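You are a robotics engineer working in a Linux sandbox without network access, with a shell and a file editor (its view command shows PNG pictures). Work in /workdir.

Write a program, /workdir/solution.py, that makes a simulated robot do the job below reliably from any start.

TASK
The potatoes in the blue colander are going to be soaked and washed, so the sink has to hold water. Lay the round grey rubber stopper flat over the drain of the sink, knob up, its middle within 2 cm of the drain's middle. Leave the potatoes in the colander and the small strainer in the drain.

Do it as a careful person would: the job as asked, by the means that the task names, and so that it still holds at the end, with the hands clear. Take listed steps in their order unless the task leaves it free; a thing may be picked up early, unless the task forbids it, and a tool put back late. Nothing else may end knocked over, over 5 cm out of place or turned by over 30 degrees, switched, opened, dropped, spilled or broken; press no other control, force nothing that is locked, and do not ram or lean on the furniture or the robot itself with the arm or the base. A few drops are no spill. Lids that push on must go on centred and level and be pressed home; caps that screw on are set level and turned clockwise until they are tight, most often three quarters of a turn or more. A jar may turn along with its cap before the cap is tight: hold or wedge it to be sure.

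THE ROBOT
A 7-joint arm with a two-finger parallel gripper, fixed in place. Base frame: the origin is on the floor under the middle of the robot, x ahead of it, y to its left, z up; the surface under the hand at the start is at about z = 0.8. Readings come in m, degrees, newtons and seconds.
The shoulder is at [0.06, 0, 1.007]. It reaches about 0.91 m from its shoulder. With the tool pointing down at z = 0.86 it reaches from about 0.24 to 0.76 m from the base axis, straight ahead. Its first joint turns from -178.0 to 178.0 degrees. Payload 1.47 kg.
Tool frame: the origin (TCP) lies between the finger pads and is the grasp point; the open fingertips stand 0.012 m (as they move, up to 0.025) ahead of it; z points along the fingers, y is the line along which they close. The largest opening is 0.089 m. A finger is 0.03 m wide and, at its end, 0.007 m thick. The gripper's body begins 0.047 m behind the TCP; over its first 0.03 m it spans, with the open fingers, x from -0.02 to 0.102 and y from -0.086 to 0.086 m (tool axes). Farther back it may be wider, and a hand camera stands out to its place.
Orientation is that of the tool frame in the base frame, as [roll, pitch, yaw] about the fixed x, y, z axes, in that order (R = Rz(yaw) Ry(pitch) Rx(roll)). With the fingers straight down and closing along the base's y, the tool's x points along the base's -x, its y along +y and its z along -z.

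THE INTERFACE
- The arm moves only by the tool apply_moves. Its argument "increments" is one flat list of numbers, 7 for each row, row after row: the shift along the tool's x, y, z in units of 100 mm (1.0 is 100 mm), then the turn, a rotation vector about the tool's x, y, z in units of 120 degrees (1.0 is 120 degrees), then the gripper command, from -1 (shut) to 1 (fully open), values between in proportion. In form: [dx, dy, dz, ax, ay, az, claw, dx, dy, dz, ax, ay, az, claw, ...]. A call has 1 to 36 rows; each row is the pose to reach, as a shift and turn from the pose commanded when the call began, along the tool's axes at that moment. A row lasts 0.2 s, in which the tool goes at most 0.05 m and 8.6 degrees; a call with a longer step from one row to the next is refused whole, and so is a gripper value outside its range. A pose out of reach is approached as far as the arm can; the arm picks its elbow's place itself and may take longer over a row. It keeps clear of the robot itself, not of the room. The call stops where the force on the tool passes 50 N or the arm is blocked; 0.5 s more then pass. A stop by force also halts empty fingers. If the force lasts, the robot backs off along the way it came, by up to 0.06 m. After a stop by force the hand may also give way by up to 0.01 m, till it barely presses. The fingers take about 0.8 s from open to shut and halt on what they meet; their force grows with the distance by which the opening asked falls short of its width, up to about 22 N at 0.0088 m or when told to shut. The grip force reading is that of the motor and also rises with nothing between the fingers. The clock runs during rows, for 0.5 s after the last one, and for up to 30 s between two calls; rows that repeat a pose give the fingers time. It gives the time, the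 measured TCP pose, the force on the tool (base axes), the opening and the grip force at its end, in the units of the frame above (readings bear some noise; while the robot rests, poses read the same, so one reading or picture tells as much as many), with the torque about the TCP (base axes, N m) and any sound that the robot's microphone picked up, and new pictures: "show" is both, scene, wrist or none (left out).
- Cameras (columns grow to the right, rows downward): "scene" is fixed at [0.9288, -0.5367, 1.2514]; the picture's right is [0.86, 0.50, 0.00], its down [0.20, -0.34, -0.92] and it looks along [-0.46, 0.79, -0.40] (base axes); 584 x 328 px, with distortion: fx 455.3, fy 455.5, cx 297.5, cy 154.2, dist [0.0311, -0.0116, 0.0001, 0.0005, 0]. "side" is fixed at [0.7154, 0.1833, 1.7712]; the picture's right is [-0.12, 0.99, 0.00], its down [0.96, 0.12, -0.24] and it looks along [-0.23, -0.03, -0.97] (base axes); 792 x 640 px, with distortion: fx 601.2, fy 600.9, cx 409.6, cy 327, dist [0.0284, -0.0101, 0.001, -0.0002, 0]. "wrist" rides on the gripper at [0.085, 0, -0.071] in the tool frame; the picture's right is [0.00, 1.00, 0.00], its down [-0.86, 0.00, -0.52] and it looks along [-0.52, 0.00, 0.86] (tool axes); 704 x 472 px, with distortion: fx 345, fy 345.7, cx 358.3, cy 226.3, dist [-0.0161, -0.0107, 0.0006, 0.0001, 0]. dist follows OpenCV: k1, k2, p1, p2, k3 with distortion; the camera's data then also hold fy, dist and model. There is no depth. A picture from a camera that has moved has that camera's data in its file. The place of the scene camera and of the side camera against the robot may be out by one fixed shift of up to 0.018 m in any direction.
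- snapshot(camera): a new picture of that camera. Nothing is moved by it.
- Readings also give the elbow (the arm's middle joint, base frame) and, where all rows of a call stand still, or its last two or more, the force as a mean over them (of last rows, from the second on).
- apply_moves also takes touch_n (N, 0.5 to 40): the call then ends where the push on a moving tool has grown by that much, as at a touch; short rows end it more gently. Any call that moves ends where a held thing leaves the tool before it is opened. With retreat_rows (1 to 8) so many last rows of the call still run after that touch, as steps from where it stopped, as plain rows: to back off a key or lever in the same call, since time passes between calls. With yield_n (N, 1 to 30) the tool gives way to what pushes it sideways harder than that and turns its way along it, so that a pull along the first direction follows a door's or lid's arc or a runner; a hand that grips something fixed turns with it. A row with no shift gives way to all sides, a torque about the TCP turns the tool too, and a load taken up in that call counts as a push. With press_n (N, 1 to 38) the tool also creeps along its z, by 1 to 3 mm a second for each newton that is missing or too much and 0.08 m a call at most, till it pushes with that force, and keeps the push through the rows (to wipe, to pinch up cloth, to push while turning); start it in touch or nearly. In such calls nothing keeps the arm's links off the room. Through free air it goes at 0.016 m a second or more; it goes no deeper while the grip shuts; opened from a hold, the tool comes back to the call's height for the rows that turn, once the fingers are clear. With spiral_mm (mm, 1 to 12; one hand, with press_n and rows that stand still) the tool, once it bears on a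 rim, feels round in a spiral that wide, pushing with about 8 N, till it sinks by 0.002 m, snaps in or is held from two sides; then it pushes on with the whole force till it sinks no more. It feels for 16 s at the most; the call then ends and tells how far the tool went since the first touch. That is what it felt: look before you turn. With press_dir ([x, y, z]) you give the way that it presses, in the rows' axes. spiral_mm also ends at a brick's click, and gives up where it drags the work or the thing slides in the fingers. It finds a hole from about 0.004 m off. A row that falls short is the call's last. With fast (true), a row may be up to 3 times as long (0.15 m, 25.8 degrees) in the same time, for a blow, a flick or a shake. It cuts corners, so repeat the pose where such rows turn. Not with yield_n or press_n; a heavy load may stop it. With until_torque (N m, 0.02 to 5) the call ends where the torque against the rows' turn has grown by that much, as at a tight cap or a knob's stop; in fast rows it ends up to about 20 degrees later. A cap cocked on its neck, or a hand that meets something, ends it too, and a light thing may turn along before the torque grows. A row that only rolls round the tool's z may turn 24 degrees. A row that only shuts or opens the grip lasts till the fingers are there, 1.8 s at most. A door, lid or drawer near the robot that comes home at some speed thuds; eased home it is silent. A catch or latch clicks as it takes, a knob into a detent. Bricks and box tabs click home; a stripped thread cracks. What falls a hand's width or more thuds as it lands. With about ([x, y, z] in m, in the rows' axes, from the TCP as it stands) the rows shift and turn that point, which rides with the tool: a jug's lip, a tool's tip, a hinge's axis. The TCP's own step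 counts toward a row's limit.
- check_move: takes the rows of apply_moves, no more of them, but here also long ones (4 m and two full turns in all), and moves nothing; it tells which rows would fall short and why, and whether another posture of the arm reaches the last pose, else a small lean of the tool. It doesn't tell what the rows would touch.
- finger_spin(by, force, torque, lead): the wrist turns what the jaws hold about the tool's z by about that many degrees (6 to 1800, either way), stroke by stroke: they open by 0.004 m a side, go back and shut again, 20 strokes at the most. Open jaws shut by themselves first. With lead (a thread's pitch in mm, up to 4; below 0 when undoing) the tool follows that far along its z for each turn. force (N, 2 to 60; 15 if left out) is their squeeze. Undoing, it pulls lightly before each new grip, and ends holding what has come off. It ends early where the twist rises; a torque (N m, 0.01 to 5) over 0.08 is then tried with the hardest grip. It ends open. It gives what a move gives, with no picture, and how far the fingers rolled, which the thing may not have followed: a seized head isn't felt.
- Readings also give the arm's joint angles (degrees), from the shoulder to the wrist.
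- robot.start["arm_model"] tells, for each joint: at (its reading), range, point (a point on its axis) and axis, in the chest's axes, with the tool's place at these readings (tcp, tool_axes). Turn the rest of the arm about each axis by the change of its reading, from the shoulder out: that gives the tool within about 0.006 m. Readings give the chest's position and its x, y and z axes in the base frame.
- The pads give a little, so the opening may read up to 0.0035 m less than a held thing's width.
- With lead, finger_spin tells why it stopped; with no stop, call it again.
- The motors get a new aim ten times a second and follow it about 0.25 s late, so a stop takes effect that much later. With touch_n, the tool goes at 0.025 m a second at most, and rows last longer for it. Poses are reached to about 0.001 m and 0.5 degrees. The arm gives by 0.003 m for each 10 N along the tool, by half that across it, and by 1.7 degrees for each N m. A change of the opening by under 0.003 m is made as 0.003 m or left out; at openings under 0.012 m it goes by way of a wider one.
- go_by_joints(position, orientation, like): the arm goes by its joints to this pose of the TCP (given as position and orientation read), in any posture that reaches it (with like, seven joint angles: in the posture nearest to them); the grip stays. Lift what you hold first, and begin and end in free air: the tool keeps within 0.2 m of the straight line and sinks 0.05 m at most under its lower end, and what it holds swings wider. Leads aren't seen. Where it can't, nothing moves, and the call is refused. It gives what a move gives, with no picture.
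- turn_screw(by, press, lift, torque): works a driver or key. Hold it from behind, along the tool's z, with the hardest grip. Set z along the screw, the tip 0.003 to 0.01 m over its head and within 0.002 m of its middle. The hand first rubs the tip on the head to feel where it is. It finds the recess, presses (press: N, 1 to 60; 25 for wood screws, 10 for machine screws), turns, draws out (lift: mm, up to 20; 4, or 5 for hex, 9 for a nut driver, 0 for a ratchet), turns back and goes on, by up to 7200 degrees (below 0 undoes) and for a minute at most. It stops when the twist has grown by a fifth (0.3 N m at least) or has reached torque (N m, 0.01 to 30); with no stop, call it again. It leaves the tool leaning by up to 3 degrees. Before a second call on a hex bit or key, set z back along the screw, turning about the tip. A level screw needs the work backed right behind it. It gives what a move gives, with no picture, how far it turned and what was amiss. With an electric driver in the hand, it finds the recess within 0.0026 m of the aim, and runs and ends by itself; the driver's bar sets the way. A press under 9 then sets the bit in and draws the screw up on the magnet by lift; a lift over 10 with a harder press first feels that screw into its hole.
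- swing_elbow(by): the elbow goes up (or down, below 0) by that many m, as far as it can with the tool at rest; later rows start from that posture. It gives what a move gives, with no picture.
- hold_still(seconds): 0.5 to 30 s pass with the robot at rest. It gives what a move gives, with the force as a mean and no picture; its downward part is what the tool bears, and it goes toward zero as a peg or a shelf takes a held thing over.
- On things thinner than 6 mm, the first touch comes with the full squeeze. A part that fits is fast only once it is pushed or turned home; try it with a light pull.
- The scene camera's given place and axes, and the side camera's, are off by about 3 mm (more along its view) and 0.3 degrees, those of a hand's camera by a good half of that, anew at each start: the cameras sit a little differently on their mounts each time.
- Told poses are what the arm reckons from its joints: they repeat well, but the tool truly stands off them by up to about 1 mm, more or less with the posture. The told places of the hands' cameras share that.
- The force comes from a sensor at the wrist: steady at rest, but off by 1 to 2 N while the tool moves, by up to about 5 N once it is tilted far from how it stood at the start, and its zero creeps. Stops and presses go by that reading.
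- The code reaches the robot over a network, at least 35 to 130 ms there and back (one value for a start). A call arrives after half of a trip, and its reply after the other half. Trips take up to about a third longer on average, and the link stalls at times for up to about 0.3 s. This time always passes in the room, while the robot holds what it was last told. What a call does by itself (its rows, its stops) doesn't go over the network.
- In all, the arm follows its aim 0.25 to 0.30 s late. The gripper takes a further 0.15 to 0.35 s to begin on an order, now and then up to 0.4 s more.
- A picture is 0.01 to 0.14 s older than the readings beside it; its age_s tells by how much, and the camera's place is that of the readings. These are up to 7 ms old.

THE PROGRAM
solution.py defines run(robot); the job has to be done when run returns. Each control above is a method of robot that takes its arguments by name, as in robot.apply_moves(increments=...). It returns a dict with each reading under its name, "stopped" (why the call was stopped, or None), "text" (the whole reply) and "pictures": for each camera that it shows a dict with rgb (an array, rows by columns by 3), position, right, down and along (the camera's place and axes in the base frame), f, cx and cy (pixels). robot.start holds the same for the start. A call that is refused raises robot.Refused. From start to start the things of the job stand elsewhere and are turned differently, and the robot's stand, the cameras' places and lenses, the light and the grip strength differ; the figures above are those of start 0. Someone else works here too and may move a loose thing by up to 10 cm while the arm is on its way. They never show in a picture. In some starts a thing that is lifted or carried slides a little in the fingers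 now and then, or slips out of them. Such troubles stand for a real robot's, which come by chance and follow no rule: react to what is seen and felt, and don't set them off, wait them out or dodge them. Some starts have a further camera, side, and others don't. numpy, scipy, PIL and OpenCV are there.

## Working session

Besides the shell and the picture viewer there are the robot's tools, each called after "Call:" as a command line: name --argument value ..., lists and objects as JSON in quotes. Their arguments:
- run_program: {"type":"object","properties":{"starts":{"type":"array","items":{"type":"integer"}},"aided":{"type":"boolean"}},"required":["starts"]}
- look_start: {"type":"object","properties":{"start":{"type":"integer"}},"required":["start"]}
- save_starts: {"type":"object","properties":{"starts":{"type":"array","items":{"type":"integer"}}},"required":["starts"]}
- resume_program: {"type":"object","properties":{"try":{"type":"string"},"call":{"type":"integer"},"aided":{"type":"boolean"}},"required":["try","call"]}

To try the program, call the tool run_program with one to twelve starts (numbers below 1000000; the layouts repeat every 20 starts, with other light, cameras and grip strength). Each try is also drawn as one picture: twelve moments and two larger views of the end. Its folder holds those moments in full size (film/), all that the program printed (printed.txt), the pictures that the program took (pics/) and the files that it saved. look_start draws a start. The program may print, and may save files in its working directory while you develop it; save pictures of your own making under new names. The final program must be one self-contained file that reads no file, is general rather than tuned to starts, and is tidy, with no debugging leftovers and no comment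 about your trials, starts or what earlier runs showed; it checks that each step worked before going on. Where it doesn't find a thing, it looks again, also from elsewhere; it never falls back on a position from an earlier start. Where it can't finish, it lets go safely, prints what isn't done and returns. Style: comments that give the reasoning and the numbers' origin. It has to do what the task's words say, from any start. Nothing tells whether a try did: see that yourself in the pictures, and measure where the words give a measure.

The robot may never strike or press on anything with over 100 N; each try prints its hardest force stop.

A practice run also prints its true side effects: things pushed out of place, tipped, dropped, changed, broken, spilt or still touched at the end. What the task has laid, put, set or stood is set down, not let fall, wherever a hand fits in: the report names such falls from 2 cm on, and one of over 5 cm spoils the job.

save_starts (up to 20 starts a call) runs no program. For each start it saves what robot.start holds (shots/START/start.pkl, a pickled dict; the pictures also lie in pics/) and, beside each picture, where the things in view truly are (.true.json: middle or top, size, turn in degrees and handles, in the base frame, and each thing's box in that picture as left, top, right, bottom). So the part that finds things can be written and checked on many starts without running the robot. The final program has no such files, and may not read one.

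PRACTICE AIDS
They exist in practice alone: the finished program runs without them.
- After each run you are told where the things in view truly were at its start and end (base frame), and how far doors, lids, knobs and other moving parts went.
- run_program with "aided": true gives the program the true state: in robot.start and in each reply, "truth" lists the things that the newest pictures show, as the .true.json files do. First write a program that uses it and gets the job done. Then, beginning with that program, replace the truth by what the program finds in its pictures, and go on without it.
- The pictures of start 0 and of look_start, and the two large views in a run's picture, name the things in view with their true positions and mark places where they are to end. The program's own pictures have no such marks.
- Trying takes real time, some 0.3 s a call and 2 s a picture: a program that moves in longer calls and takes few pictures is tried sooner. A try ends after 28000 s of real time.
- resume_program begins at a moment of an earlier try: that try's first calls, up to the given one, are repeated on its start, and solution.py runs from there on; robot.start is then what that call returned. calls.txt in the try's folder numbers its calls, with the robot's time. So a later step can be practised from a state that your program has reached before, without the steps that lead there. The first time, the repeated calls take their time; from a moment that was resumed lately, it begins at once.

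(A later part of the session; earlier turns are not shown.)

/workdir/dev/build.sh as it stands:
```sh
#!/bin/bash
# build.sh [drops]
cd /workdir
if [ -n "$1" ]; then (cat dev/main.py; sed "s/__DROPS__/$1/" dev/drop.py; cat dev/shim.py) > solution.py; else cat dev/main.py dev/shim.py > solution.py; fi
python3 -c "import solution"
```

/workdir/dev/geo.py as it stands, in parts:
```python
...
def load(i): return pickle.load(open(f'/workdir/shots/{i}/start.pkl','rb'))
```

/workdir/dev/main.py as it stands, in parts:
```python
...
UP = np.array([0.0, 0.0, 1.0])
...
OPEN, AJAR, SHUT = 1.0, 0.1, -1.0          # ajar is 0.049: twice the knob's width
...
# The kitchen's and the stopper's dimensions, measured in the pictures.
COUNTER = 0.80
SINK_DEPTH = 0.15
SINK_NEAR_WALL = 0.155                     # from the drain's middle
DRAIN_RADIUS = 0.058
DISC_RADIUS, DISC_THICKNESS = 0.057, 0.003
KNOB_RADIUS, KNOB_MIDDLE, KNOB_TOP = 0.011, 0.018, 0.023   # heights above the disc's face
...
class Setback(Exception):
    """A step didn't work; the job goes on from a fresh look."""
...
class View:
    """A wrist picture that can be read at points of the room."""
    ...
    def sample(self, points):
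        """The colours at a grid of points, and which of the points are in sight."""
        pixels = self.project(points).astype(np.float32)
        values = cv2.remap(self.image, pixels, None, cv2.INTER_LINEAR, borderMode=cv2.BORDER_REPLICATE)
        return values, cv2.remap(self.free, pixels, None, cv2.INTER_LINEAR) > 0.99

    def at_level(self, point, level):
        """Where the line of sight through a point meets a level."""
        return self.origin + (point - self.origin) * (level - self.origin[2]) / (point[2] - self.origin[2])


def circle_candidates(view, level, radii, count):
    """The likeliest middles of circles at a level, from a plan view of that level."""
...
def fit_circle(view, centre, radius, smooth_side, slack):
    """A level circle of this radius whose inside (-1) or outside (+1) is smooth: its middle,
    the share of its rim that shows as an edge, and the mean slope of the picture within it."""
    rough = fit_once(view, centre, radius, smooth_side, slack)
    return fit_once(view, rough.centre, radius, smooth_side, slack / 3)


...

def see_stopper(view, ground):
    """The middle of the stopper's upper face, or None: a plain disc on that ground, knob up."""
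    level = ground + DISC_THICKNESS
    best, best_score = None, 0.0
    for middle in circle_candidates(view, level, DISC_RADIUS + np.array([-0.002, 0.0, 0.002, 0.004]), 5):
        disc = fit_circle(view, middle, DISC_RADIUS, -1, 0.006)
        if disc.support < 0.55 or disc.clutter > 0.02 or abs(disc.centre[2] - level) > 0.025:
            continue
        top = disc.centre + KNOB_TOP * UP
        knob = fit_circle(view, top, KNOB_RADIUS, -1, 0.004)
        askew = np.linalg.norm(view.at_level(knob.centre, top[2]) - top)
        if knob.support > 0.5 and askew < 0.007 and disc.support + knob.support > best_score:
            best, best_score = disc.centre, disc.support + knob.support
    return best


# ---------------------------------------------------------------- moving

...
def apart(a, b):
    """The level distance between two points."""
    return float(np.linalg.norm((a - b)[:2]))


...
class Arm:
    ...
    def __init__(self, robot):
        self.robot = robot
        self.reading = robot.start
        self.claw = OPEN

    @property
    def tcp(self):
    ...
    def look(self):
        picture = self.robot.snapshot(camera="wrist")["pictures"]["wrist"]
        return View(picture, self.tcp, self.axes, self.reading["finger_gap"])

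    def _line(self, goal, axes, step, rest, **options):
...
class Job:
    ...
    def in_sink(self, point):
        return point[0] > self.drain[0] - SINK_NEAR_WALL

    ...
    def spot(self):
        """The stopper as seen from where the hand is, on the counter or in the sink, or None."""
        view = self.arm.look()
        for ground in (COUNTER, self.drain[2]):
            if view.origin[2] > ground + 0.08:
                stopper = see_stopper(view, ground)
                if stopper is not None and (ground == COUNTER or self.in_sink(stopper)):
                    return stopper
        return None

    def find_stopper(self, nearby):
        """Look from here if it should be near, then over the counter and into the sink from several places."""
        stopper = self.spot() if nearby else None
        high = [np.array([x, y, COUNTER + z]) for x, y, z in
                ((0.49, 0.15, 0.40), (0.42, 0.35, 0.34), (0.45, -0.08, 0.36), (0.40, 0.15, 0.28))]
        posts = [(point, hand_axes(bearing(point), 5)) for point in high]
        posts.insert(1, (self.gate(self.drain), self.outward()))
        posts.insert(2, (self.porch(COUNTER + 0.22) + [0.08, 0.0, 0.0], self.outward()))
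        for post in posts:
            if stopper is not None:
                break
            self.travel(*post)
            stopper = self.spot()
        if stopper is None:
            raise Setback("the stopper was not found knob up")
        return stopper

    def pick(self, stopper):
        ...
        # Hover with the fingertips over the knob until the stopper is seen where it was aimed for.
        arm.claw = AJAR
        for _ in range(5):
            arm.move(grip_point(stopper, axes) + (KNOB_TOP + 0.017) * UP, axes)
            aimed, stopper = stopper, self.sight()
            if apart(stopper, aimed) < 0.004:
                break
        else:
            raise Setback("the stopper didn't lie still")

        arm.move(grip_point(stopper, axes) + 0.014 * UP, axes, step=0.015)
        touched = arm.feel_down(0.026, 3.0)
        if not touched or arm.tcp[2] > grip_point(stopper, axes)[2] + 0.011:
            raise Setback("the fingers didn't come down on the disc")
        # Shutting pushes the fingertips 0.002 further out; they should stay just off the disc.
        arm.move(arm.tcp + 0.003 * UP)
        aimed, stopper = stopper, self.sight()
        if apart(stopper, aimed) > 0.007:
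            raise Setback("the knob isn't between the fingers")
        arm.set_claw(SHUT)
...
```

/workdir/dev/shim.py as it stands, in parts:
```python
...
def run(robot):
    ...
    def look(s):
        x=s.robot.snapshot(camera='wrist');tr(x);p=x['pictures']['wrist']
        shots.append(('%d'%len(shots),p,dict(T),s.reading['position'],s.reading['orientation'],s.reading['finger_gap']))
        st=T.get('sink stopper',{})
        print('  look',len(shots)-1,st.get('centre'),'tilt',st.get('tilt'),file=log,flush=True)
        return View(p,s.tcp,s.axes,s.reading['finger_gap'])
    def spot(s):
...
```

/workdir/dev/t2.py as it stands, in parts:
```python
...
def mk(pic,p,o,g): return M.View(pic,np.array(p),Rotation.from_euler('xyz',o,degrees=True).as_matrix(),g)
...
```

View /workdir/dev/m.png

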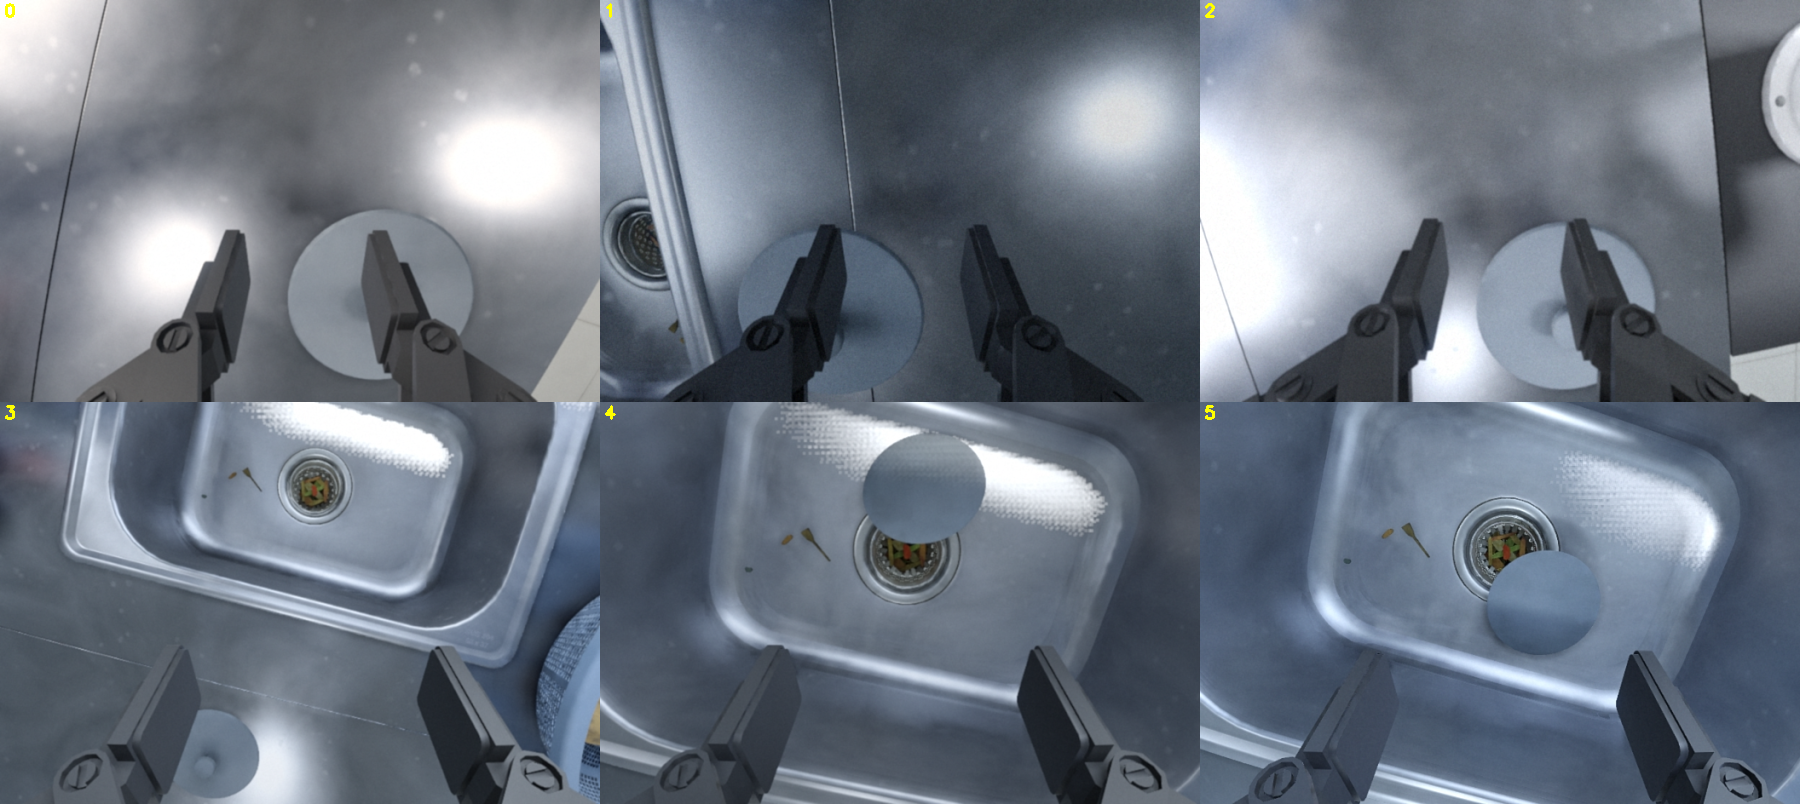

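```bash
cd /workdir/dev; cat > t3.py <<'E'
import pickle,glob,numpy as np,cv2
import main as M
from scipy import ndimage
from t2 import mk
R=pickle.load(open('t2.pkl','rb'))
cache={}
out=[]
for r in R:
    inv=r[3]>100 and r[4]>0.55 and r[9]>0.755 and r[11]<0.7 and 0.1<r[10]<0.3
    if not (r[2] or inv) or not r[1].isdigit(): continue
    if r[0] not in cache: cache={r[0]:{x[0]:x for x in pickle.load(open(f'/workdir/runs/{r[0]}/shots.pkl','rb'))}}
    _,pic,tr,p,o,g=cache[r[0]][r[1]]
    v=mk(pic,p,o,g);c=np.array(r[9:12])
    s=np.arange(-0.018,0.0181,0.001);x,y=np.meshgrid(s,s)
    val,seen=v.sample(c+np.dstack([x,y,np.full_like(x,M.KNOB_TOP)]))
    gr=val.mean(2)
    A=np.column_stack([np.ones(seen.sum()),x[seen],y[seen]])
    res=(gr[seen]-A@np.linalg.lstsq(A,gr[seen],rcond=None)[0]).std() if seen.sum()>10 else 0
    out.append((inv,res,seen.mean(),r[6],r[12],r[0],r[1]))
T=np.array([o[1:5] for o in out if not o[0]]);print(len(T));print(np.round(np.percentile(T,[0,2,5,25,50,100],axis=0),3))
for o in sorted(out,key=lambda o:o[1]):
    if o[0] or o[1]<0.025: print(o[0],np.round(o[1:5],3),o[5:])
E
python3 t3.py
```

```text
77
[[0.017 0.073 0.093 0.135]
 [0.055 0.557 0.407 0.136]
 [0.057 0.948 0.65  0.137]
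 [0.077 1.    0.806 0.17 ]
 [0.102 1.    0.903 0.267]
 [0.264 1.    1.    0.547]]
True [0.013 1.    0.708 0.694] ('005_start0', '46')
True [0.013 1.    0.694 0.685] ('005_start0', '41')
True [0.014 1.    0.458 0.683] ('005_start0', '30')
True [0.015 1.    0.556 0.7  ] ('005_start0', '17')
True [0.016 1.    0.458 0.694] ('005_start0', '10')
False [0.017 0.073 0.093 0.196] ('004_start5', '4')
True [0.032 1.    0.306 0.323] ('005_start0', '39')
True [0.032 1.    0.278 0.319] ('005_start0', '18')
True [0.032 1.    0.514 0.317] ('005_start0', '44')
True [0.033 1.    0.292 0.317] ('005_start0', '19')
True [0.033 1.    0.194 0.317] ('005_start0', '6')
True [0.033 1.    0.389 0.319] ('005_start0', '15')
True [0.034 1.    0.125 0.317] ('005_start0', '25')
True [0.034 1.    0.319 0.316] ('005_start0', '23')
True [0.034 1.    0.319 0.317] ('005_start0', '8')
True [0.034 1.    0.389 0.318] ('005_start0', '28')
True [0.034 1.    0.486 0.316] ('005_start0', '26')
True [0.042 1.    0.417 0.337] ('005_start1', '28')
True [0.044 1.    0.458 0.335] ('005_start1', '14')
```

```bash
cd /workdir/dev; cp main.py main_v1.py; python3 - <<'E'
s=open('main.py').read()
a=s.index('def see_stopper');b=s.index('# ---------------------------------------------------------------- moving')
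s=s[:a]+'''def see_discs(view, ground):
    """The middles of plain discs of the stopper's size on that ground, the clearest first."""
    level = ground + DISC_THICKNESS
    radii = DISC_RADIUS + np.array([-0.002, 0.0, 0.002, 0.004])
    fits = [fit_circle(view, middle, DISC_RADIUS, -1, 0.006) for middle in circle_candidates(view, level, radii, 5)]
    # The sink's rounded corners pass for up to 0.65 of such a rim.
    fits = [f for f in fits if f.support > 0.68 and f.clutter < 0.02 and abs(f.centre[2] - level) < 0.025]
    return [f.centre for f in sorted(fits, key=lambda f: -f.support)]


def shows_knob(view, disc):
    """Whether the knob stands on the middle of this disc; it takes a picture from nearby to tell."""
    top = disc + KNOB_TOP * UP
    knob = fit_circle(view, top, KNOB_RADIUS, -1, 0.004)
    return knob.support > 0.52 and np.linalg.norm(view.at_level(knob.centre, top[2]) - top) < 0.007


'''+s[b:]
s=s.replace('''COUNTER = 0.80
''','''COUNTER, COUNTER_FRONT = 0.80, 0.20        # its top's height and its front edge's x
''')
s=s.replace('''        self.reading = robot.start
        self.claw = OPEN
''','''        self.reading = robot.start
        self.claw = OPEN
        self.view = None
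''')
s=s.replace('''        return View(picture, self.tcp, self.axes, self.reading["finger_gap"])
''','''        self.view = View(picture, self.tcp, self.axes, self.reading["finger_gap"])
        return self.view
''')
a=s.index('        for ground in (COUNTER, self.drain[2]):');b=s.index('    def find_stopper')
s=s[:a]+'''        # The robot's round foot, short of the counter, is no stopper.
        discs = [disc for disc in see_discs(view, COUNTER) if disc[0] > COUNTER_FRONT and not self.in_sink(disc)] \\
            if view.origin[2] > COUNTER + 0.08 else []
        discs = discs or [disc for disc in see_discs(view, self.drain[2]) if apart(disc, self.drain) < SINK_SPAN]
        return discs[0] if discs else None

'''+s[b:]
s=s.replace('''SINK_NEAR_WALL = 0.155                     # from the drain's middle
''','''SINK_NEAR_WALL, SINK_SPAN = 0.155, 0.17    # from the drain: to the near rim, and to a disc in a corner
''')
s=s.replace('the stopper was not found knob up','the stopper was not found')
s=s.replace('''            raise Setback("the stopper didn't lie still")
''','''            raise Setback("the stopper didn't lie still")
        if not shows_knob(arm.view, stopper):
            raise Setback("the stopper shows no knob")
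''')
open('main.py','w').write(s)
s=open('shim.py').read()
s=s.replace("        return View(p,s.tcp,s.axes,s.reading['finger_gap'])","        s.view=View(p,s.tcp,s.axes,s.reading['finger_gap']);return s.view")
open('shim.py','w').write(s)
E
./build.sh; df -h /workdir | tail -1
```

```text
/dev/vda        252G  2.1G   80G   3% /
```

Call:
run_program --starts '[14,15,16,18,19,20,21,24,27,28,33,37]'

```text
start 14: the program ran to its end; ended at 50 s after 28 calls; force stops 0; side effects: none; picture: runs/006_start14/film.png
truly, at the start (base frame, m): sink stopper middle [0.319, 0.014, 0.813], turned -178.0 degrees; sink top [0.811, 0.164, 0.65], turned -90.0 degrees; potato middle [0.611, -0.187, 0.831], turned -90.0 degrees
truly, at the end (base frame, m): sink stopper middle [0.804, 0.177, 0.663], turned -57.0 degrees; sink top [0.811, 0.164, 0.65], turned -90.0 degrees; tap lever middle [0.915, 0.327, 0.852], turned to 0.0 degrees (shut 0.0, open 28.0); mixer ring middle [0.924, 0.341, 0.843], turned to 12.0 degrees (shut 60.0, open -30.0); strainer bail middle [0.825, 0.177, 0.638], turned to -0.0 degrees (shut 0.0, open 180.0); chilli stalk middle [0.789, 0.271, 0.651], turned -128.0 degrees; carrot scrap middle [0.804, 0.176, 0.622], turned -163.0 degrees; potato peel middle [0.799, 0.195, 0.622], turned -163.0 degrees; onion scrap middle [0.807, 0.159, 0.622], turned -167.0 degrees; potato peel middle [0.79, 0.165, 0.619], turned 125.0 degrees; leek scrap middle [0.803, 0.178, 0.619], turned 128.0 degrees; onion scrap middle [0.789, 0.185, 0.616], turned 59.0 degrees; garlic scrap middle [0.804, 0.176, 0.616], turned 62.0 degrees; onion scrap middle [0.819, 0.188, 0.619], turned 122.0 degrees; potato peel middle [0.788, 0.303, 0.651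], turned -40.0 degrees; potato peel middle [0.819, 0.167, 0.616], turned 57.0 degrees
truly, parts that move: tap spout turns from -35 (shut) to 35 (open) degrees: 0 at the start, 0 to 0 on the way, 0 at the end; tap lever turns from 0 (shut) to 28 (open) degrees: 0 at the start, 0 to 0 on the way, 0 at the end; mixer ring turns from 60 (shut) to -30 (open) degrees: 12 at the start, 12 to 12 on the way, 12 at the end; strainer bail turns from 0 (shut) to 180 (open) degrees: -0 at the start, -0 to -0 on the way, -0 at the end; right sink cupboard door turns from 0 (shut) to 108 (open) degrees: 0 at the start, 0 to 0 on the way, 0 at the end
The stopper lies on the drain, 2 mm off its middle.

start 15: the program ran to its end; ended at 61 s after 37 calls; force stops 0; side effects: none; picture: runs/006_start15/film.png
truly, at the start (base frame, m): sink stopper middle [0.311, 0.058, 0.813], turned 3.0 degrees; sink top [0.811, 0.164, 0.65], turned -90.0 degrees; bottle cap middle [0.671, 0.599, 0.954], turned -20.0 degrees
truly, at the end (base frame, m): sink stopper middle [0.804, 0.179, 0.663], turned 115.0 degrees; sink top [0.811, 0.164, 0.65], turned -90.0 degrees; tap lever middle [0.915, 0.327, 0.852], turned to 0.0 degrees (shut 0.0, open 28.0); mixer ring middle [0.924, 0.341, 0.843], turned to 12.0 degrees (shut 60.0, open -30.0); strainer bail middle [0.825, 0.177, 0.638], turned to -0.0 degrees (shut 0.0, open 180.0); chilli stalk middle [0.789, 0.271, 0.651], turned -128.0 degrees; carrot scrap middle [0.804, 0.176, 0.622], turned -163.0 degrees; potato peel middle [0.799, 0.195, 0.622], turned -163.0 degrees; onion scrap middle [0.807, 0.159, 0.622], turned -167.0 degrees; potato peel middle [0.79, 0.165, 0.619], turned 125.0 degrees; leek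 scrap middle [0.803, 0.178, 0.619], turned 128.0 degrees; onion scrap middle [0.789, 0.185, 0.616], turned 59.0 degrees; onion scrap middle [0.819, 0.188, 0.619], turned 122.0 degrees; garlic scrap middle [0.804, 0.176, 0.616], turned 62.0 degrees; potato peel middle [0.788, 0.303, 0.651], turned -40.0 degrees; potato peel middle [0.819, 0.167, 0.616], turned 57.0 degrees
truly, parts that move: tap spout turns from -35 (shut) to 35 (open) degrees: 0 at the start, 0 to 0 on the way, 0 at the end; tap lever turns from 0 (shut) to 28 (open) degrees: 0 at the start, 0 to 0 on the way, 0 at the end; mixer ring turns from 60 (shut) to -30 (open) degrees: 12 at the start, 12 to 12 on the way, 12 at the end; strainer bail turns from 0 (shut) to 180 (open) degrees: -0 at the start, -0 to -0 on the way, -0 at the end
Trying again: the stopper is out of sight
The stopper lies on the drain, 1 mm off its middle.

start 16: the program ran to its end; ended at 47 s after 28 calls; force stops 0; side effects: none; picture: runs/006_start16/film.png
truly, at the start (base frame, m): sink stopper middle [0.439, 0.283, 0.813], turned -87.0 degrees; sink top [0.811, 0.164, 0.65], turned -90.0 degrees
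truly, at the end (base frame, m): sink stopper middle [0.805, 0.175, 0.663], turned -110.0 degrees; sink top [0.811, 0.164, 0.65], turned -90.0 degrees; tap lever middle [0.915, 0.327, 0.852], turned to 0.0 degrees (shut 0.0, open 28.0); mixer ring middle [0.924, 0.341, 0.843], turned to 12.0 degrees (shut 60.0, open -30.0); strainer bail middle [0.825, 0.177, 0.638], turned to -0.0 degrees (shut 0.0, open 180.0); chilli stalk middle [0.789, 0.271, 0.651], turned -128.0 degrees; carrot scrap middle [0.804, 0.176, 0.622], turned -163.0 degrees; onion scrap middle [0.807, 0.159, 0.622], turned -167.0 degrees; potato peel middle [0.799, 0.195, 0.622], turned -163.0 degrees; potato peel middle [0.79, 0.165, 0.619], turned 125.0 degrees; leek scrap middle [0.803, 0.178, 0.619], turned 128.0 degrees; onion scrap middle [0.789, 0.185, 0.616], turned 59.0 degrees; garlic scrap middle [0.804, 0.176, 0.616], turned 62.0 degrees; onion scrap middle [0.819, 0.188, 0.619], turned 122.0 degrees; potato peel middle [0.788, 0.303, 0.651], turned -40.0 degrees; potato peel middle [0.819, 0.167, 0.616], turned 57.0 degrees
truly, parts that move: tap spout turns from -35 (shut) to 35 (open) degrees: 0 at the start, 0 to 0 on the way, 0 at the end; tap lever turns from 0 (shut) to 28 (open) degrees: 0 at the start, 0 to 0 on the way, 0 at the end; mixer ring turns from 60 (shut) to -30 (open) degrees: 12 at the start, 12 to 12 on the way, 12 at the end; strainer bail turns from 0 (shut) to 180 (open) degrees: -0 at the start, -0 to -0 on the way, -0 at the end
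The stopper lies on the drain, 2 mm off its middle.

start 18: the program ran to its end; ended at 51 s after 28 calls; force stops 0; side effects: none; picture: runs/006_start18/film.png
truly, at the start (base frame, m): sink stopper middle [0.407, 0.041, 0.813], turned -178.0 degrees; sink top [0.811, 0.164, 0.65], turned -90.0 degrees; potato middle [0.584, -0.27, 0.827], turned -90.0 degrees; potato middle [0.611, -0.187, 0.831], turned -90.0 degrees; blue colander middle [0.651, -0.246, 0.86], turned -90.0 degrees; potato middle [0.654, -0.322, 0.83], turned -90.0 degrees; potato middle [0.702, -0.186, 0.826], turned -89.0 degrees; potato middle [0.722, -0.273, 0.832], turned -90.0 degrees; nail brush middle [0.53, -0.52, 0.817], turned -75.0 degrees
truly, at the end (base frame, m): sink stopper middle [0.804, 0.178, 0.663], turned -62.0 degrees; sink top [0.811, 0.164, 0.65], turned -90.0 degrees; tap lever middle [0.915, 0.327, 0.852], turned to 0.0 degrees (shut 0.0, open 28.0); mixer ring middle [0.924, 0.341, 0.843], turned to 12.0 degrees (shut 60.0, open -30.0); strainer bail middle [0.825, 0.177, 0.638], turned to -0.0 degrees (shut 0.0, open 180.0); chilli stalk middle [0.789, 0.271, 0.651], turned -128.0 degrees; carrot scrap middle [0.804, 0.176, 0.622], turned -163.0 degrees; potato peel middle [0.799, 0.195, 0.622], turned -163.0 degrees; onion scrap middle [0.807, 0.159, 0.622], turned -167.0 degrees; potato peel middle [0.79, 0.165, 0.619], turned 125.0 degrees; leek scrap middle [0.803, 0.178, 0.619], turned 128.0 degrees; onion scrap middle [0.789, 0.185, 0.616], turned 59.0 degrees; garlic scrap middle [0.804, 0.176, 0.616], turned 62.0 degrees; onion scrap middle [0.819, 0.188, 0.619], turned 122.0 degrees; potato peel middle [0.788, 0.303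, 0.651], turned -40.0 degrees; potato peel middle [0.819, 0.167, 0.616], turned 57.0 degrees
truly, parts that move: tap spout turns from -35 (shut) to 35 (open) degrees: 0 at the start, 0 to 0 on the way, 0 at the end; tap lever turns from 0 (shut) to 28 (open) degrees: 0 at the start, 0 to 0 on the way, 0 at the end; mixer ring turns from 60 (shut) to -30 (open) degrees: 12 at the start, 12 to 12 on the way, 12 at the end; strainer bail turns from 0 (shut) to 180 (open) degrees: -0 at the start, -0 to -0 on the way, -0 at the end; right sink cupboard door turns from 0 (shut) to 108 (open) degrees: 0 at the start, 0 to 0 on the way, 0 at the end
The stopper lies on the drain, 1 mm off its middle.

start 19: the program ran to its end; ended at 51 s after 28 calls; force stops 0; side effects: none; picture: runs/006_start19/film.png
truly, at the start (base frame, m): sink stopper middle [0.332, 0.047, 0.813], turned -179.0 degrees; sink top [0.811, 0.164, 0.65], turned -90.0 degrees; bottle cap middle [0.616, 0.641, 0.917], turned -30.0 degrees
truly, at the end (base frame, m): sink stopper middle [0.806, 0.178, 0.663], turned -66.0 degrees; sink top [0.811, 0.164, 0.65], turned -90.0 degrees; tap lever middle [0.915, 0.327, 0.852], turned to 0.0 degrees (shut 0.0, open 28.0); mixer ring middle [0.924, 0.341, 0.843], turned to 12.0 degrees (shut 60.0, open -30.0); strainer bail middle [0.825, 0.177, 0.638], turned to -0.0 degrees (shut 0.0, open 180.0); chilli stalk middle [0.789, 0.271, 0.651], turned -128.0 degrees; carrot scrap middle [0.804, 0.176, 0.622], turned -163.0 degrees; onion scrap middle [0.807, 0.159, 0.622], turned -167.0 degrees; potato peel middle [0.79, 0.165, 0.619], turned 125.0 degrees; leek scrap middle [0.803, 0.178, 0.619], turned 128.0 degrees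; garlic scrap middle [0.804, 0.176, 0.616], turned 62.0 degrees; potato peel middle [0.788, 0.303, 0.651], turned -40.0 degrees; potato peel middle [0.819, 0.167, 0.616], turned 57.0 degrees; drain strainer middle [0.804, 0.177, 0.619], turned -90.0 degrees; herb scrap middle [0.747, 0.339, 0.651], turned -80.0 degrees; scouring sponge middle [1.04, 0.095, 0.815]
truly, parts that move: tap spout turns from -35 (shut) to 35 (open) degrees: 0 at the start, 0 to 0 on the way, 0 at the end; tap lever turns from 0 (shut) to 28 (open) degrees: 0 at the start, 0 to 0 on the way, 0 at the end; mixer ring turns from 60 (shut) to -30 (open) degrees: 12 at the start, 12 to 12 on the way, 12 at the end; strainer bail turns from 0 (shut) to 180 (open) degrees: -0 at the start, -0 to -0 on the way, -0 at the end
The stopper lies on the drain, 3 mm off its middle.

start 20: the program ran to its end; ended at 50 s after 28 calls; force stops 0; side effects: none; picture: runs/006_start20/film.png
truly, at the start (base frame, m): sink stopper middle [0.397, 0.403, 0.813], turned 93.0 degrees; sink top [0.811, 0.214, 0.65], turned -90.0 degrees; bottle cap middle [0.671, 0.649, 0.954], turned -20.0 degrees; bottle cap middle [0.616, 0.691, 0.917], turned -30.0 degrees; vinegar bottle middle [0.671, 0.649, 0.88], turned -20.0 degrees; sesame oil bottle middle [0.616, 0.691, 0.87], turned -30.0 degrees
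truly, at the end (base frame, m): sink stopper middle [0.806, 0.226, 0.663], turned 60.0 degrees; sink top [0.811, 0.214, 0.65], turned -90.0 degrees; tap lever middle [0.915, 0.377, 0.852], turned to 0.0 degrees (shut 0.0, open 28.0); mixer ring middle [0.924, 0.391, 0.843], turned to 12.0 degrees (shut 60.0, open -30.0); strainer bail middle [0.825, 0.227, 0.638], turned to -0.0 degrees (shut 0.0, open 180.0); chilli stalk middle [0.789, 0.321, 0.651], turned -128.0 degrees; carrot scrap middle [0.804, 0.226, 0.622], turned -163.0 degrees; onion scrap middle [0.807, 0.209, 0.622], turned -167.0 degrees; potato peel middle [0.799, 0.245, 0.622], turned -163.0 degrees; potato peel middle [0.79, 0.215, 0.619], turned 125.0 degrees; leek scrap middle [0.803, 0.228, 0.619], turned 128.0 degrees; onion scrap middle [0.789, 0.235, 0.616], turned 59.0 degrees; garlic scrap middle [0.804, 0.226, 0.616], turned 62.0 degrees; onion scrap middle [0.819, 0.238, 0.619], turned 122.0 degrees; potato peel middle [0.819, 0.217, 0.616], turned 57.0 degrees; potato peel middle [0.788, 0.353, 0.651], turned -40.0 degrees
truly, parts that move: tap spout turns from -35 (shut) to 35 (open) degrees: 0 at the start, 0 to 0 on the way, 0 at the end; tap lever turns from 0 (shut) to 28 (open) degrees: 0 at the start, 0 to 0 on the way, 0 at the end; mixer ring turns from 60 (shut) to -30 (open) degrees: 12 at the start, 12 to 12 on the way, 12 at the end; strainer bail turns from 0 (shut) to 180 (open) degrees: -0 at the start, -0 to -0 on the way, -0 at the end; turntable tray turns from 0 (shut) to 360 (open) degrees: -0 at the start, -0 to -0 on the way, -0 at the end; left sink cupboard door turns from 0 (shut) to 108 (open) degrees: 0 at the start, 0 to 0 on the way, 0 at the end
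The stopper lies on the drain, 3 mm off its middle.

start 21: the program ran to its end; ended at 52 s after 32 calls; force stops 0; side effects: none; picture: runs/006_start21/film.png
truly, at the start (base frame, m): sink stopper middle [0.444, 0.214, 0.813], turned 87.0 degrees; sink top [0.811, 0.164, 0.65], turned -90.0 degrees; potato middle [0.611, -0.187, 0.831], turned -90.0 degrees; blue colander middle [0.651, -0.246, 0.86], turned -90.0 degrees; potato middle [0.702, -0.186, 0.826], turned -89.0 degrees; potato middle [0.584, -0.27, 0.827], turned -90.0 degrees; potato middle [0.722, -0.273, 0.832], turned -90.0 degrees; potato middle [0.654, -0.322, 0.83], turned -90.0 degrees
truly, at the end (base frame, m): sink stopper middle [0.805, 0.18, 0.663], turned 179.0 degrees; sink top [0.811, 0.164, 0.65], turned -90.0 degrees; tap lever middle [0.915, 0.327, 0.852], turned to 0.0 degrees (shut 0.0, open 28.0); mixer ring middle [0.924, 0.341, 0.843], turned to 12.0 degrees (shut 60.0, open -30.0); strainer bail middle [0.825, 0.177, 0.638], turned to -0.0 degrees (shut 0.0, open 180.0); chilli stalk middle [0.789, 0.271, 0.651], turned -128.0 degrees; carrot scrap middle [0.804, 0.176, 0.622], turned -163.0 degrees; potato peel middle [0.799, 0.195, 0.622], turned -163.0 degrees; onion scrap middle [0.807, 0.159, 0.622], turned -167.0 degrees; potato peel middle [0.79, 0.165, 0.619], turned 125.0 degrees; leek scrap middle [0.803, 0.178, 0.619], turned 128.0 degrees; onion scrap middle [0.789, 0.185, 0.616], turned 59.0 degrees; garlic scrap middle [0.804, 0.176, 0.616], turned 62.0 degrees; onion scrap middle [0.819, 0.188, 0.619], turned 122.0 degrees; potato peel middle [0.788, 0.303, 0.651], turned -40.0 degrees; potato peel middle [0.819, 0.167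, 0.616], turned 57.0 degrees
truly, parts that move: tap spout turns from -35 (shut) to 35 (open) degrees: 0 at the start, 0 to 0 on the way, 0 at the end; tap lever turns from 0 (shut) to 28 (open) degrees: 0 at the start, 0 to 0 on the way, 0 at the end; mixer ring turns from 60 (shut) to -30 (open) degrees: 12 at the start, 12 to 12 on the way, 12 at the end; strainer bail turns from 0 (shut) to 180 (open) degrees: -0 at the start, -0 to -0 on the way, -0 at the end
The stopper lies on the drain, 3 mm off its middle.

start 24: the program ran to its end; ended at 50 s after 28 calls; force stops 0; side effects: none; picture: runs/006_start24/film.png
truly, at the start (base frame, m): sink stopper middle [0.339, 0.048, 0.813], turned 3.0 degrees; sink top [0.811, 0.114, 0.65], turned -90.0 degrees; potato middle [0.611, -0.237, 0.831], turned -90.0 degrees; potato middle [0.584, -0.32, 0.827], turned -90.0 degrees; blue colander middle [0.651, -0.296, 0.86], turned -90.0 degrees; potato middle [0.702, -0.236, 0.826], turned -89.0 degrees
truly, at the end (base frame, m): sink stopper middle [0.806, 0.128, 0.663], turned 112.0 degrees; sink top [0.811, 0.114, 0.65], turned -90.0 degrees; tap lever middle [0.915, 0.277, 0.852], turned to 0.0 degrees (shut 0.0, open 28.0); mixer ring middle [0.924, 0.291, 0.843], turned to 12.0 degrees (shut 60.0, open -30.0); strainer bail middle [0.825, 0.127, 0.638], turned to -0.0 degrees (shut 0.0, open 180.0); chilli stalk middle [0.789, 0.221, 0.651], turned -128.0 degrees; carrot scrap middle [0.804, 0.127, 0.622], turned -163.0 degrees; potato peel middle [0.799, 0.145, 0.622], turned -163.0 degrees; onion scrap middle [0.807, 0.109, 0.622], turned -167.0 degrees; potato peel middle [0.79, 0.115, 0.619], turned 125.0 degrees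; leek scrap middle [0.803, 0.129, 0.619], turned 128.0 degrees; onion scrap middle [0.789, 0.135, 0.616], turned 59.0 degrees; potato peel middle [0.788, 0.253, 0.651], turned -40.0 degrees; garlic scrap middle [0.804, 0.127, 0.616], turned 62.0 degrees; onion scrap middle [0.819, 0.138, 0.619], turned 122.0 degrees; potato peel middle [0.819, 0.117, 0.616], turned 57.0 degrees
truly, parts that move: tap spout turns from -35 (shut) to 35 (open) degrees: 0 at the start, 0 to 0 on the way, 0 at the end; tap lever turns from 0 (shut) to 28 (open) degrees: 0 at the start, 0 to 0 on the way, 0 at the end; mixer ring turns from 60 (shut) to -30 (open) degrees: 12 at the start, 12 to 12 on the way, 12 at the end; strainer bail turns from 0 (shut) to 180 (open) degrees: -0 at the start, -0 to -0 on the way, -0 at the end
The stopper lies on the drain, 3 mm off its middle.

start 27: the program ran to its end; ended at 53 s after 32 calls; force stops 0; side effects: none; picture: runs/006_start27/film.png
truly, at the start (base frame, m): sink stopper middle [0.34, 0.086, 0.813], turned 90.0 degrees; sink top [0.811, 0.164, 0.65], turned -90.0 degrees; potato middle [0.611, -0.187, 0.831], turned -90.0 degrees
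truly, at the end (base frame, m): sink stopper middle [0.805, 0.179, 0.663], turned -163.0 degrees; sink top [0.811, 0.164, 0.65], turned -90.0 degrees; tap lever middle [0.915, 0.327, 0.852], turned to 0.0 degrees (shut 0.0, open 28.0); mixer ring middle [0.924, 0.341, 0.843], turned to 12.0 degrees (shut 60.0, open -30.0); strainer bail middle [0.825, 0.177, 0.638], turned to -0.0 degrees (shut 0.0, open 180.0); chilli stalk middle [0.789, 0.271, 0.651], turned -128.0 degrees; carrot scrap middle [0.804, 0.176, 0.622], turned -163.0 degrees; potato peel middle [0.799, 0.195, 0.622], turned -163.0 degrees; onion scrap middle [0.807, 0.159, 0.622], turned -167.0 degrees; potato peel middle [0.79, 0.165, 0.619], turned 125.0 degrees; leek scrap middle [0.803, 0.178, 0.619], turned 128.0 degrees; onion scrap middle [0.789, 0.185, 0.616], turned 59.0 degrees; potato peel middle [0.788, 0.303, 0.651], turned -40.0 degrees; onion scrap middle [0.819, 0.188, 0.619], turned 122.0 degrees; garlic scrap middle [0.804, 0.176, 0.616], turned 62.0 degrees; potato peel middle [0.819, 0.167, 0.616], turned 57.0 degrees
truly, parts that move: tap spout turns from -35 (shut) to 35 (open) degrees: 0 at the start, 0 to 0 on the way, 0 at the end; tap lever turns from 0 (shut) to 28 (open) degrees: 0 at the start, 0 to 0 on the way, 0 at the end; mixer ring turns from 60 (shut) to -30 (open) degrees: 12 at the start, 12 to 12 on the way, 12 at the end; strainer bail turns from 0 (shut) to 180 (open) degrees: -0 at the start, -0 to -0 on the way, -0 at the end
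The stopper lies on the drain, 1 mm off its middle.

start 28: the program ran to its end; ended at 48 s after 28 calls; force stops 0; side effects: none; picture: runs/006_start28/film.png
truly, at the start (base frame, m): sink stopper middle [0.46, 0.253, 0.813], turned 180.0 degrees; sink top [0.811, 0.264, 0.65], turned -90.0 degrees; potato middle [0.611, -0.087, 0.831], turned -90.0 degrees; blue colander middle [0.651, -0.146, 0.86], turned -90.0 degrees; potato middle [0.584, -0.17, 0.827], turned -90.0 degrees; potato middle [0.702, -0.086, 0.826], turned -89.0 degrees; potato middle [0.654, -0.222, 0.83], turned -90.0 degrees; potato middle [0.722, -0.173, 0.832], turned -90.0 degrees; nail brush middle [0.53, -0.42, 0.817], turned -75.0 degrees
truly, at the end (base frame, m): sink stopper middle [0.805, 0.276, 0.663], turned 168.0 degrees; sink top [0.811, 0.264, 0.65], turned -90.0 degrees; tap lever middle [0.915, 0.427, 0.852], turned to 0.0 degrees (shut 0.0, open 28.0); strainer bail middle [0.825, 0.277, 0.638], turned to -0.0 degrees (shut 0.0, open 180.0); mixer ring middle [0.924, 0.441, 0.843], turned to 12.0 degrees (shut 60.0, open -30.0); chilli stalk middle [0.789, 0.371, 0.651], turned -128.0 degrees; carrot scrap middle [0.804, 0.276, 0.622], turned -163.0 degrees; onion scrap middle [0.807, 0.259, 0.622], turned -167.0 degrees; potato peel middle [0.79, 0.265, 0.619], turned 125.0 degrees; potato peel middle [0.799, 0.295, 0.622], turned -163.0 degrees; leek scrap middle [0.803, 0.278, 0.619], turned 128.0 degrees; onion scrap middle [0.789, 0.285, 0.616], turned 59.0 degrees; garlic scrap middle [0.804, 0.276, 0.616], turned 62.0 degrees; onion scrap middle [0.819, 0.288, 0.619], turned 122.0 degrees; potato peel middle [0.819, 0.267,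 0.616], turned 57.0 degrees; leek scrap middle [0.806, 0.277, 0.613], turned -9.0 degrees
truly, parts that move: tap spout turns from -35 (shut) to 35 (open) degrees: 0 at the start, 0 to 0 on the way, 0 at the end; tap lever turns from 0 (shut) to 28 (open) degrees: 0 at the start, 0 to 0 on the way, 0 at the end; mixer ring turns from 60 (shut) to -30 (open) degrees: 12 at the start, 12 to 12 on the way, 12 at the end; strainer bail turns from 0 (shut) to 180 (open) degrees: -0 at the start, -0 to -0 on the way, -0 at the end
The stopper lies on the drain, 1 mm off its middle.

start 33: the program ran to its end; ended at 50 s after 28 calls; force stops 0; side effects: none; picture: runs/006_start33/film.png
truly, at the start (base frame, m): sink stopper middle [0.265, 0.197, 0.813], turned 88.0 degrees; sink top [0.811, 0.164, 0.65], turned -90.0 degrees; potato middle [0.611, -0.187, 0.831], turned -90.0 degrees
truly, at the end (base frame, m): sink stopper middle [0.805, 0.177, 0.663], turned 168.0 degrees; sink top [0.811, 0.164, 0.65], turned -90.0 degrees; tap lever middle [0.915, 0.327, 0.852], turned to 0.0 degrees (shut 0.0, open 28.0); mixer ring middle [0.924, 0.341, 0.843], turned to 12.0 degrees (shut 60.0, open -30.0); strainer bail middle [0.825, 0.177, 0.638], turned to -0.0 degrees (shut 0.0, open 180.0); chilli stalk middle [0.789, 0.271, 0.651], turned -128.0 degrees; carrot scrap middle [0.804, 0.176, 0.622], turned -163.0 degrees; potato peel middle [0.799, 0.195, 0.622], turned -163.0 degrees; onion scrap middle [0.807, 0.159, 0.622], turned -167.0 degrees; potato peel middle [0.79, 0.165, 0.619], turned 125.0 degrees; leek scrap middle [0.803, 0.178, 0.619], turned 128.0 degrees; onion scrap middle [0.789, 0.185, 0.616], turned 59.0 degrees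; potato peel middle [0.788, 0.303, 0.651], turned -40.0 degrees; garlic scrap middle [0.804, 0.176, 0.616], turned 62.0 degrees; onion scrap middle [0.819, 0.188, 0.619], turned 122.0 degrees; potato peel middle [0.819, 0.167, 0.616], turned 57.0 degrees
truly, parts that move: tap spout turns from -35 (shut) to 35 (open) degrees: 0 at the start, 0 to 0 on the way, 0 at the end; tap lever turns from 0 (shut) to 28 (open) degrees: 0 at the start, 0 to 0 on the way, 0 at the end; mixer ring turns from 60 (shut) to -30 (open) degrees: 12 at the start, 12 to 12 on the way, 12 at the end; strainer bail turns from 0 (shut) to 180 (open) degrees: -0 at the start, -0 to -0 on the way, -0 at the end; left sink cupboard door turns from 0 (shut) to 108 (open) degrees: 0 at the start, 0 to 0 on the way, 0 at the end
The stopper lies on the drain, 0 mm off its middle.

start 37: the program ran to its end; ended at 80 s after 47 calls; force stops 0; side effects: none; picture: runs/006_start37/film.png
truly, at the start (base frame, m): sink stopper middle [0.248, 0.079, 0.813], turned -178.0 degrees; sink top [0.811, 0.164, 0.65], turned -90.0 degrees; potato middle [0.611, -0.187, 0.831], turned -90.0 degrees; potato middle [0.584, -0.27, 0.827], turned -90.0 degrees; blue colander middle [0.651, -0.246, 0.86], turned -90.0 degrees; potato middle [0.702, -0.186, 0.826], turned -89.0 degrees; potato middle [0.654, -0.322, 0.83], turned -90.0 degrees; potato middle [0.722, -0.273, 0.832], turned -90.0 degrees
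truly, at the end (base frame, m): sink stopper middle [0.803, 0.178, 0.663], turned -72.0 degrees; sink top [0.811, 0.164, 0.65], turned -90.0 degrees; tap lever middle [0.915, 0.327, 0.852], turned to 0.0 degrees (shut 0.0, open 28.0); mixer ring middle [0.924, 0.341, 0.843], turned to 12.0 degrees (shut 60.0, open -30.0); strainer bail middle [0.825, 0.177, 0.638], turned to -0.0 degrees (shut 0.0, open 180.0); chilli stalk middle [0.789, 0.271, 0.651], turned -128.0 degrees; carrot scrap middle [0.804, 0.176, 0.622], turned -163.0 degrees; potato peel middle [0.799, 0.195, 0.622], turned -163.0 degrees; onion scrap middle [0.807, 0.159, 0.622], turned -167.0 degrees; potato peel middle [0.79, 0.165, 0.619], turned 125.0 degrees; leek scrap middle [0.803, 0.178, 0.619], turned 128.0 degrees; onion scrap middle [0.789, 0.185, 0.616], turned 59.0 degrees; onion scrap middle [0.819, 0.188, 0.619], turned 122.0 degrees; garlic scrap middle [0.804, 0.176, 0.616], turned 62.0 degrees; potato peel middle [0.788, 0.303, 0.651], turned -40.0 degrees; potato peel middle [0.819, 0.167, 0.616], turned 57.0 degrees
truly, parts that move: tap spout turns from -35 (shut) to 35 (open) degrees: 0 at the start, 0 to 0 on the way, 0 at the end; tap lever turns from 0 (shut) to 28 (open) degrees: 0 at the start, 0 to 0 on the way, 0 at the end; mixer ring turns from 60 (shut) to -30 (open) degrees: 12 at the start, 12 to 12 on the way, 12 at the end; strainer bail turns from 0 (shut) to 180 (open) degrees: -0 at the start, -0 to -0 on the way, -0 at the end
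Trying again: the stopper lies 13 mm off the drain's middle, -4 mm up
The stopper lies on the drain, 1 mm off its middle.
```

```bash
cd /workdir; sed 's/ q \[[^]]*\]//' runs/006_start37/log.txt | cut -c1-175 | sed -n 7,70p; echo;  sed 's/ q \[[^]]*\]//' runs/006_start15/log.txt | cut -c1-150 | sed -n 7,24p
```

```text
t15 mv [0.49, 0.15, 1.2] [0.4906, 0.1496, 1.2014] F [-0.3, -0.5, -0.1] gap 0.0888  
  look 2 None tilt None
  spot [0.2528, 0.0823, 0.8052] drain [0.806, 0.1789, 0.6499]
t19 mv [0.2528, 0.0823, 0.97] [0.2532, 0.0822, 0.9694] F [0.2, 0.0, 0.2] gap 0.0888  
  look 3 None tilt None
  spot [0.2496, 0.0757, 0.8051] drain [0.806, 0.1789, 0.6499]
t21 mv [0.2495, 0.0789, 0.8718] [0.2495, 0.079, 0.8718] F [0.4, -0.1, 0.3] gap 0.0487  
  look 4 None tilt None
  spot [0.2493, 0.076, 0.8041] drain [0.806, 0.1789, 0.6499]
t23 mv [0.2492, 0.0792, 0.8448] [0.2495, 0.0791, 0.8447] F [0.1, -0.2, 0.3] gap 0.0487  
t25 mv [0.2495, 0.0791, 0.8187] [0.2492, 0.0788, 0.8319] F [-0.3, -0.1, 0.7] gap 0.0493 {'touch_n': 3.0} stopped in row 9: the force on the tool changed by as much as was aske
t26 mv [0.2492, 0.0788, 0.8349] [0.2492, 0.0787, 0.8352] F [0.0, 0.1, 0.2] gap 0.0487  
  look 5 None tilt None
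  spot [0.2492, 0.0761, 0.8034] drain [0.806, 0.1789, 0.6499]
t29 mv [0.2492, 0.0787, 0.8352] [0.2491, 0.0786, 0.8351] F [-0.3, 0.3, 0.4] gap 0.0168  
t31 mv [0.2491, 0.0786, 0.87] [0.2488, 0.0789, 0.8701] F [-0.1, 0.0, -0.7] gap 0.0179  
t35 mv [0.558, 0.1194, 0.87] [0.5585, 0.1207, 0.8707] F [0.5, 0.2, -0.1] gap 0.016  
t38 mv [0.7671, 0.1695, 0.87] [0.7665, 0.1697, 0.8683] F [0.1, 0.4, -0.4] gap 0.0157  
t40 mv [0.8035, 0.1783, 0.7097] [0.8033, 0.1785, 0.7103] F [0.3, 0.3, 0.1] gap 0.0157  
t43 mv [0.8033, 0.1785, 0.6653] [0.8058, 0.1774, 0.7038] F [-0.5, -0.9, 7.1] gap 0.0196 {'touch_n': 4.0} stopped in row 10: the force on the tool changed by as much as was ask
t46 mv [0.8058, 0.1774, 0.7038] [0.8058, 0.1781, 0.7059] F [0.2, 0.3, 0.5] gap 0.0487  
t48 mv [0.8058, 0.1781, 0.7359] [0.8039, 0.1795, 0.728] F [0.3, 0.5, 0.7] gap 0.0487  
t49 mv [0.8058, 0.1781, 0.7359] [0.8058, 0.1776, 0.736] F [0.5, 0.5, 0.5] gap 0.0487  
t51 mv [0.7671, 0.1695, 0.87] [0.767, 0.1689, 0.8706] F [0.3, 0.3, 0.3] gap 0.0487  
t53 mv [0.767, 0.1689, 0.8706] [0.7668, 0.1692, 0.8702] F [0.4, 0.3, 0.4] gap 0.0888  
  look 6 None tilt None
  spot [0.8082, 0.1656, 0.6485] drain [0.806, 0.1789, 0.6499]
  look 7 None tilt None
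  spot [0.8089, 0.1657, 0.6456] drain [0.806, 0.1789, 0.6499]
t55 mv [0.7671, 0.1695, 0.87] [0.7669, 0.1691, 0.8702] F [0.3, 0.5, 0.4] gap 0.0888  
  look 8 None tilt None
  spot [0.8091, 0.1653, 0.6433] drain [0.806, 0.1789, 0.6499]
t57 mv [0.806, 0.1647, 0.7101] [0.8063, 0.1652, 0.7101] F [0.5, 0.3, 0.7] gap 0.0487  
  look 9 None tilt None
  spot [0.8102, 0.1647, 0.6529] drain [0.806, 0.1789, 0.6499]
t59 mv [0.8071, 0.164, 0.6937] [0.8066, 0.1635, 0.693] F [0.3, 0.6, 0.6] gap 0.0487  
t61 mv [0.8066, 0.1635, 0.667] [0.8069, 0.1637, 0.6817] F [-0.2, 0.4, 1.2] gap 0.0487 {'touch_n': 3.0} stopped in row 9: the force on the tool changed by as much as was aske
t62 mv [0.8069, 0.1637, 0.6847] [0.8071, 0.1639, 0.6848] F [0.2, 0.6, 0.5] gap 0.0487  
  look 10 None tilt None
  spot [0.8103, 0.1646, 0.6528] drain [0.806, 0.1789, 0.6499]
t65 mv [0.8071, 0.1639, 0.6848] [0.8072, 0.164, 0.6847] F [0.3, 0.5, 0.6] gap 0.0165  
t67 mv [0.8072, 0.164, 0.7097] [0.8074, 0.1637, 0.7091] F [0.3, 0.5, 0.2] gap 0.016  
t68 mv [0.8029, 0.1781, 0.7099] [0.8027, 0.1781, 0.7105] F [0.2, 0.5, 0.1] gap 0.016  
t72 mv [0.8027, 0.1781, 0.6655] [0.8025, 0.1785, 0.6849] F [0.4, 0.6, 0.7] gap 0.016 {'touch_n': 4.0} stopped in row 16: the force on the tool changed by as much as was ask
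t74 mv [0.8025, 0.1785, 0.6849] [0.8025, 0.1785, 0.6849] F [0.3, 0.5, 0.7] gap 0.0487  
t75 mv [0.8025, 0.1785, 0.7149] [0.8024, 0.1776, 0.7144] F [0.6, 0.5, 0.6] gap 0.0487  
t77 mv [0.7671, 0.1695, 0.87] [0.7671, 0.1693, 0.8704] F [0.5, 0.5, 0.5] gap 0.0487  
t80 mv [0.7671, 0.1693, 0.8704] [0.7671, 0.1694, 0.8704] F [0.7, 0.4, 0.4] gap 0.0888  
  look 11 None tilt None
  spot [0.8048, 0.1797, 0.6438] drain [0.806, 0.1789, 0.6499]

t15 mv [0.49, 0.15, 1.2] [0.4903, 0.151, 1.2012] F [0.1, -0.2, -0.1] gap 0.0888  
  look 2 None tilt None
  spot [0.3145, 0.0614, 0.8038] drain [0.8059, 0.1793, 0.6517]
t19 mv [0.3145, 0.0614, 0.97] [0.3153, 0.0612, 0.9695] F [0.3, -0.1, -0.2] gap 0.0888  
  look 3 None tilt None
  spot [0.3133, 0.0551, 0.8042] drain [0.8059, 0.1793, 0.6517]
t21 mv [0.3137, 0.0583, 0.8709] [0.3139, 0.059, 0.8705] F [0.2, -0.2, -0.1] gap 0.0487  
  look 4 None tilt None
  spot None drain [0.8059, 0.1793, 0.6517]
t23 mv [0.3139, 0.059, 0.8705] [0.3139, 0.059, 0.8706] F [0.3, -0.1, 0.0] gap 0.0487  
t24 mv [0.3139, 0.059, 0.9006] [0.3141, 0.059, 0.9009] F [0.3, -0.1, -0.2] gap 0.0487  
t26 mv [0.3141, 0.059, 0.96] [0.3135, 0.0587, 0.9596] F [0.2, -0.2, -0.2] gap 0.0487  
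t28 mv [0.3135, 0.0587, 0.9596] [0.3135, 0.0587, 0.9596] F [0.2, -0.2, -0.2] gap 0.0888  
  look 5 None tilt None
  spot [0.3127, 0.0552, 0.8044] drain [0.8059, 0.1793, 0.6517]
t29 mv [0.3127, 0.0552, 0.97] [0.3134, 0.0557, 0.9703] F [0.4, -0.1, -0.4] gap 0.0888  
  look 6 None tilt None
  spot [0.3127, 0.0545, 0.805] drain [0.8059, 0.1793, 0.6517]
```

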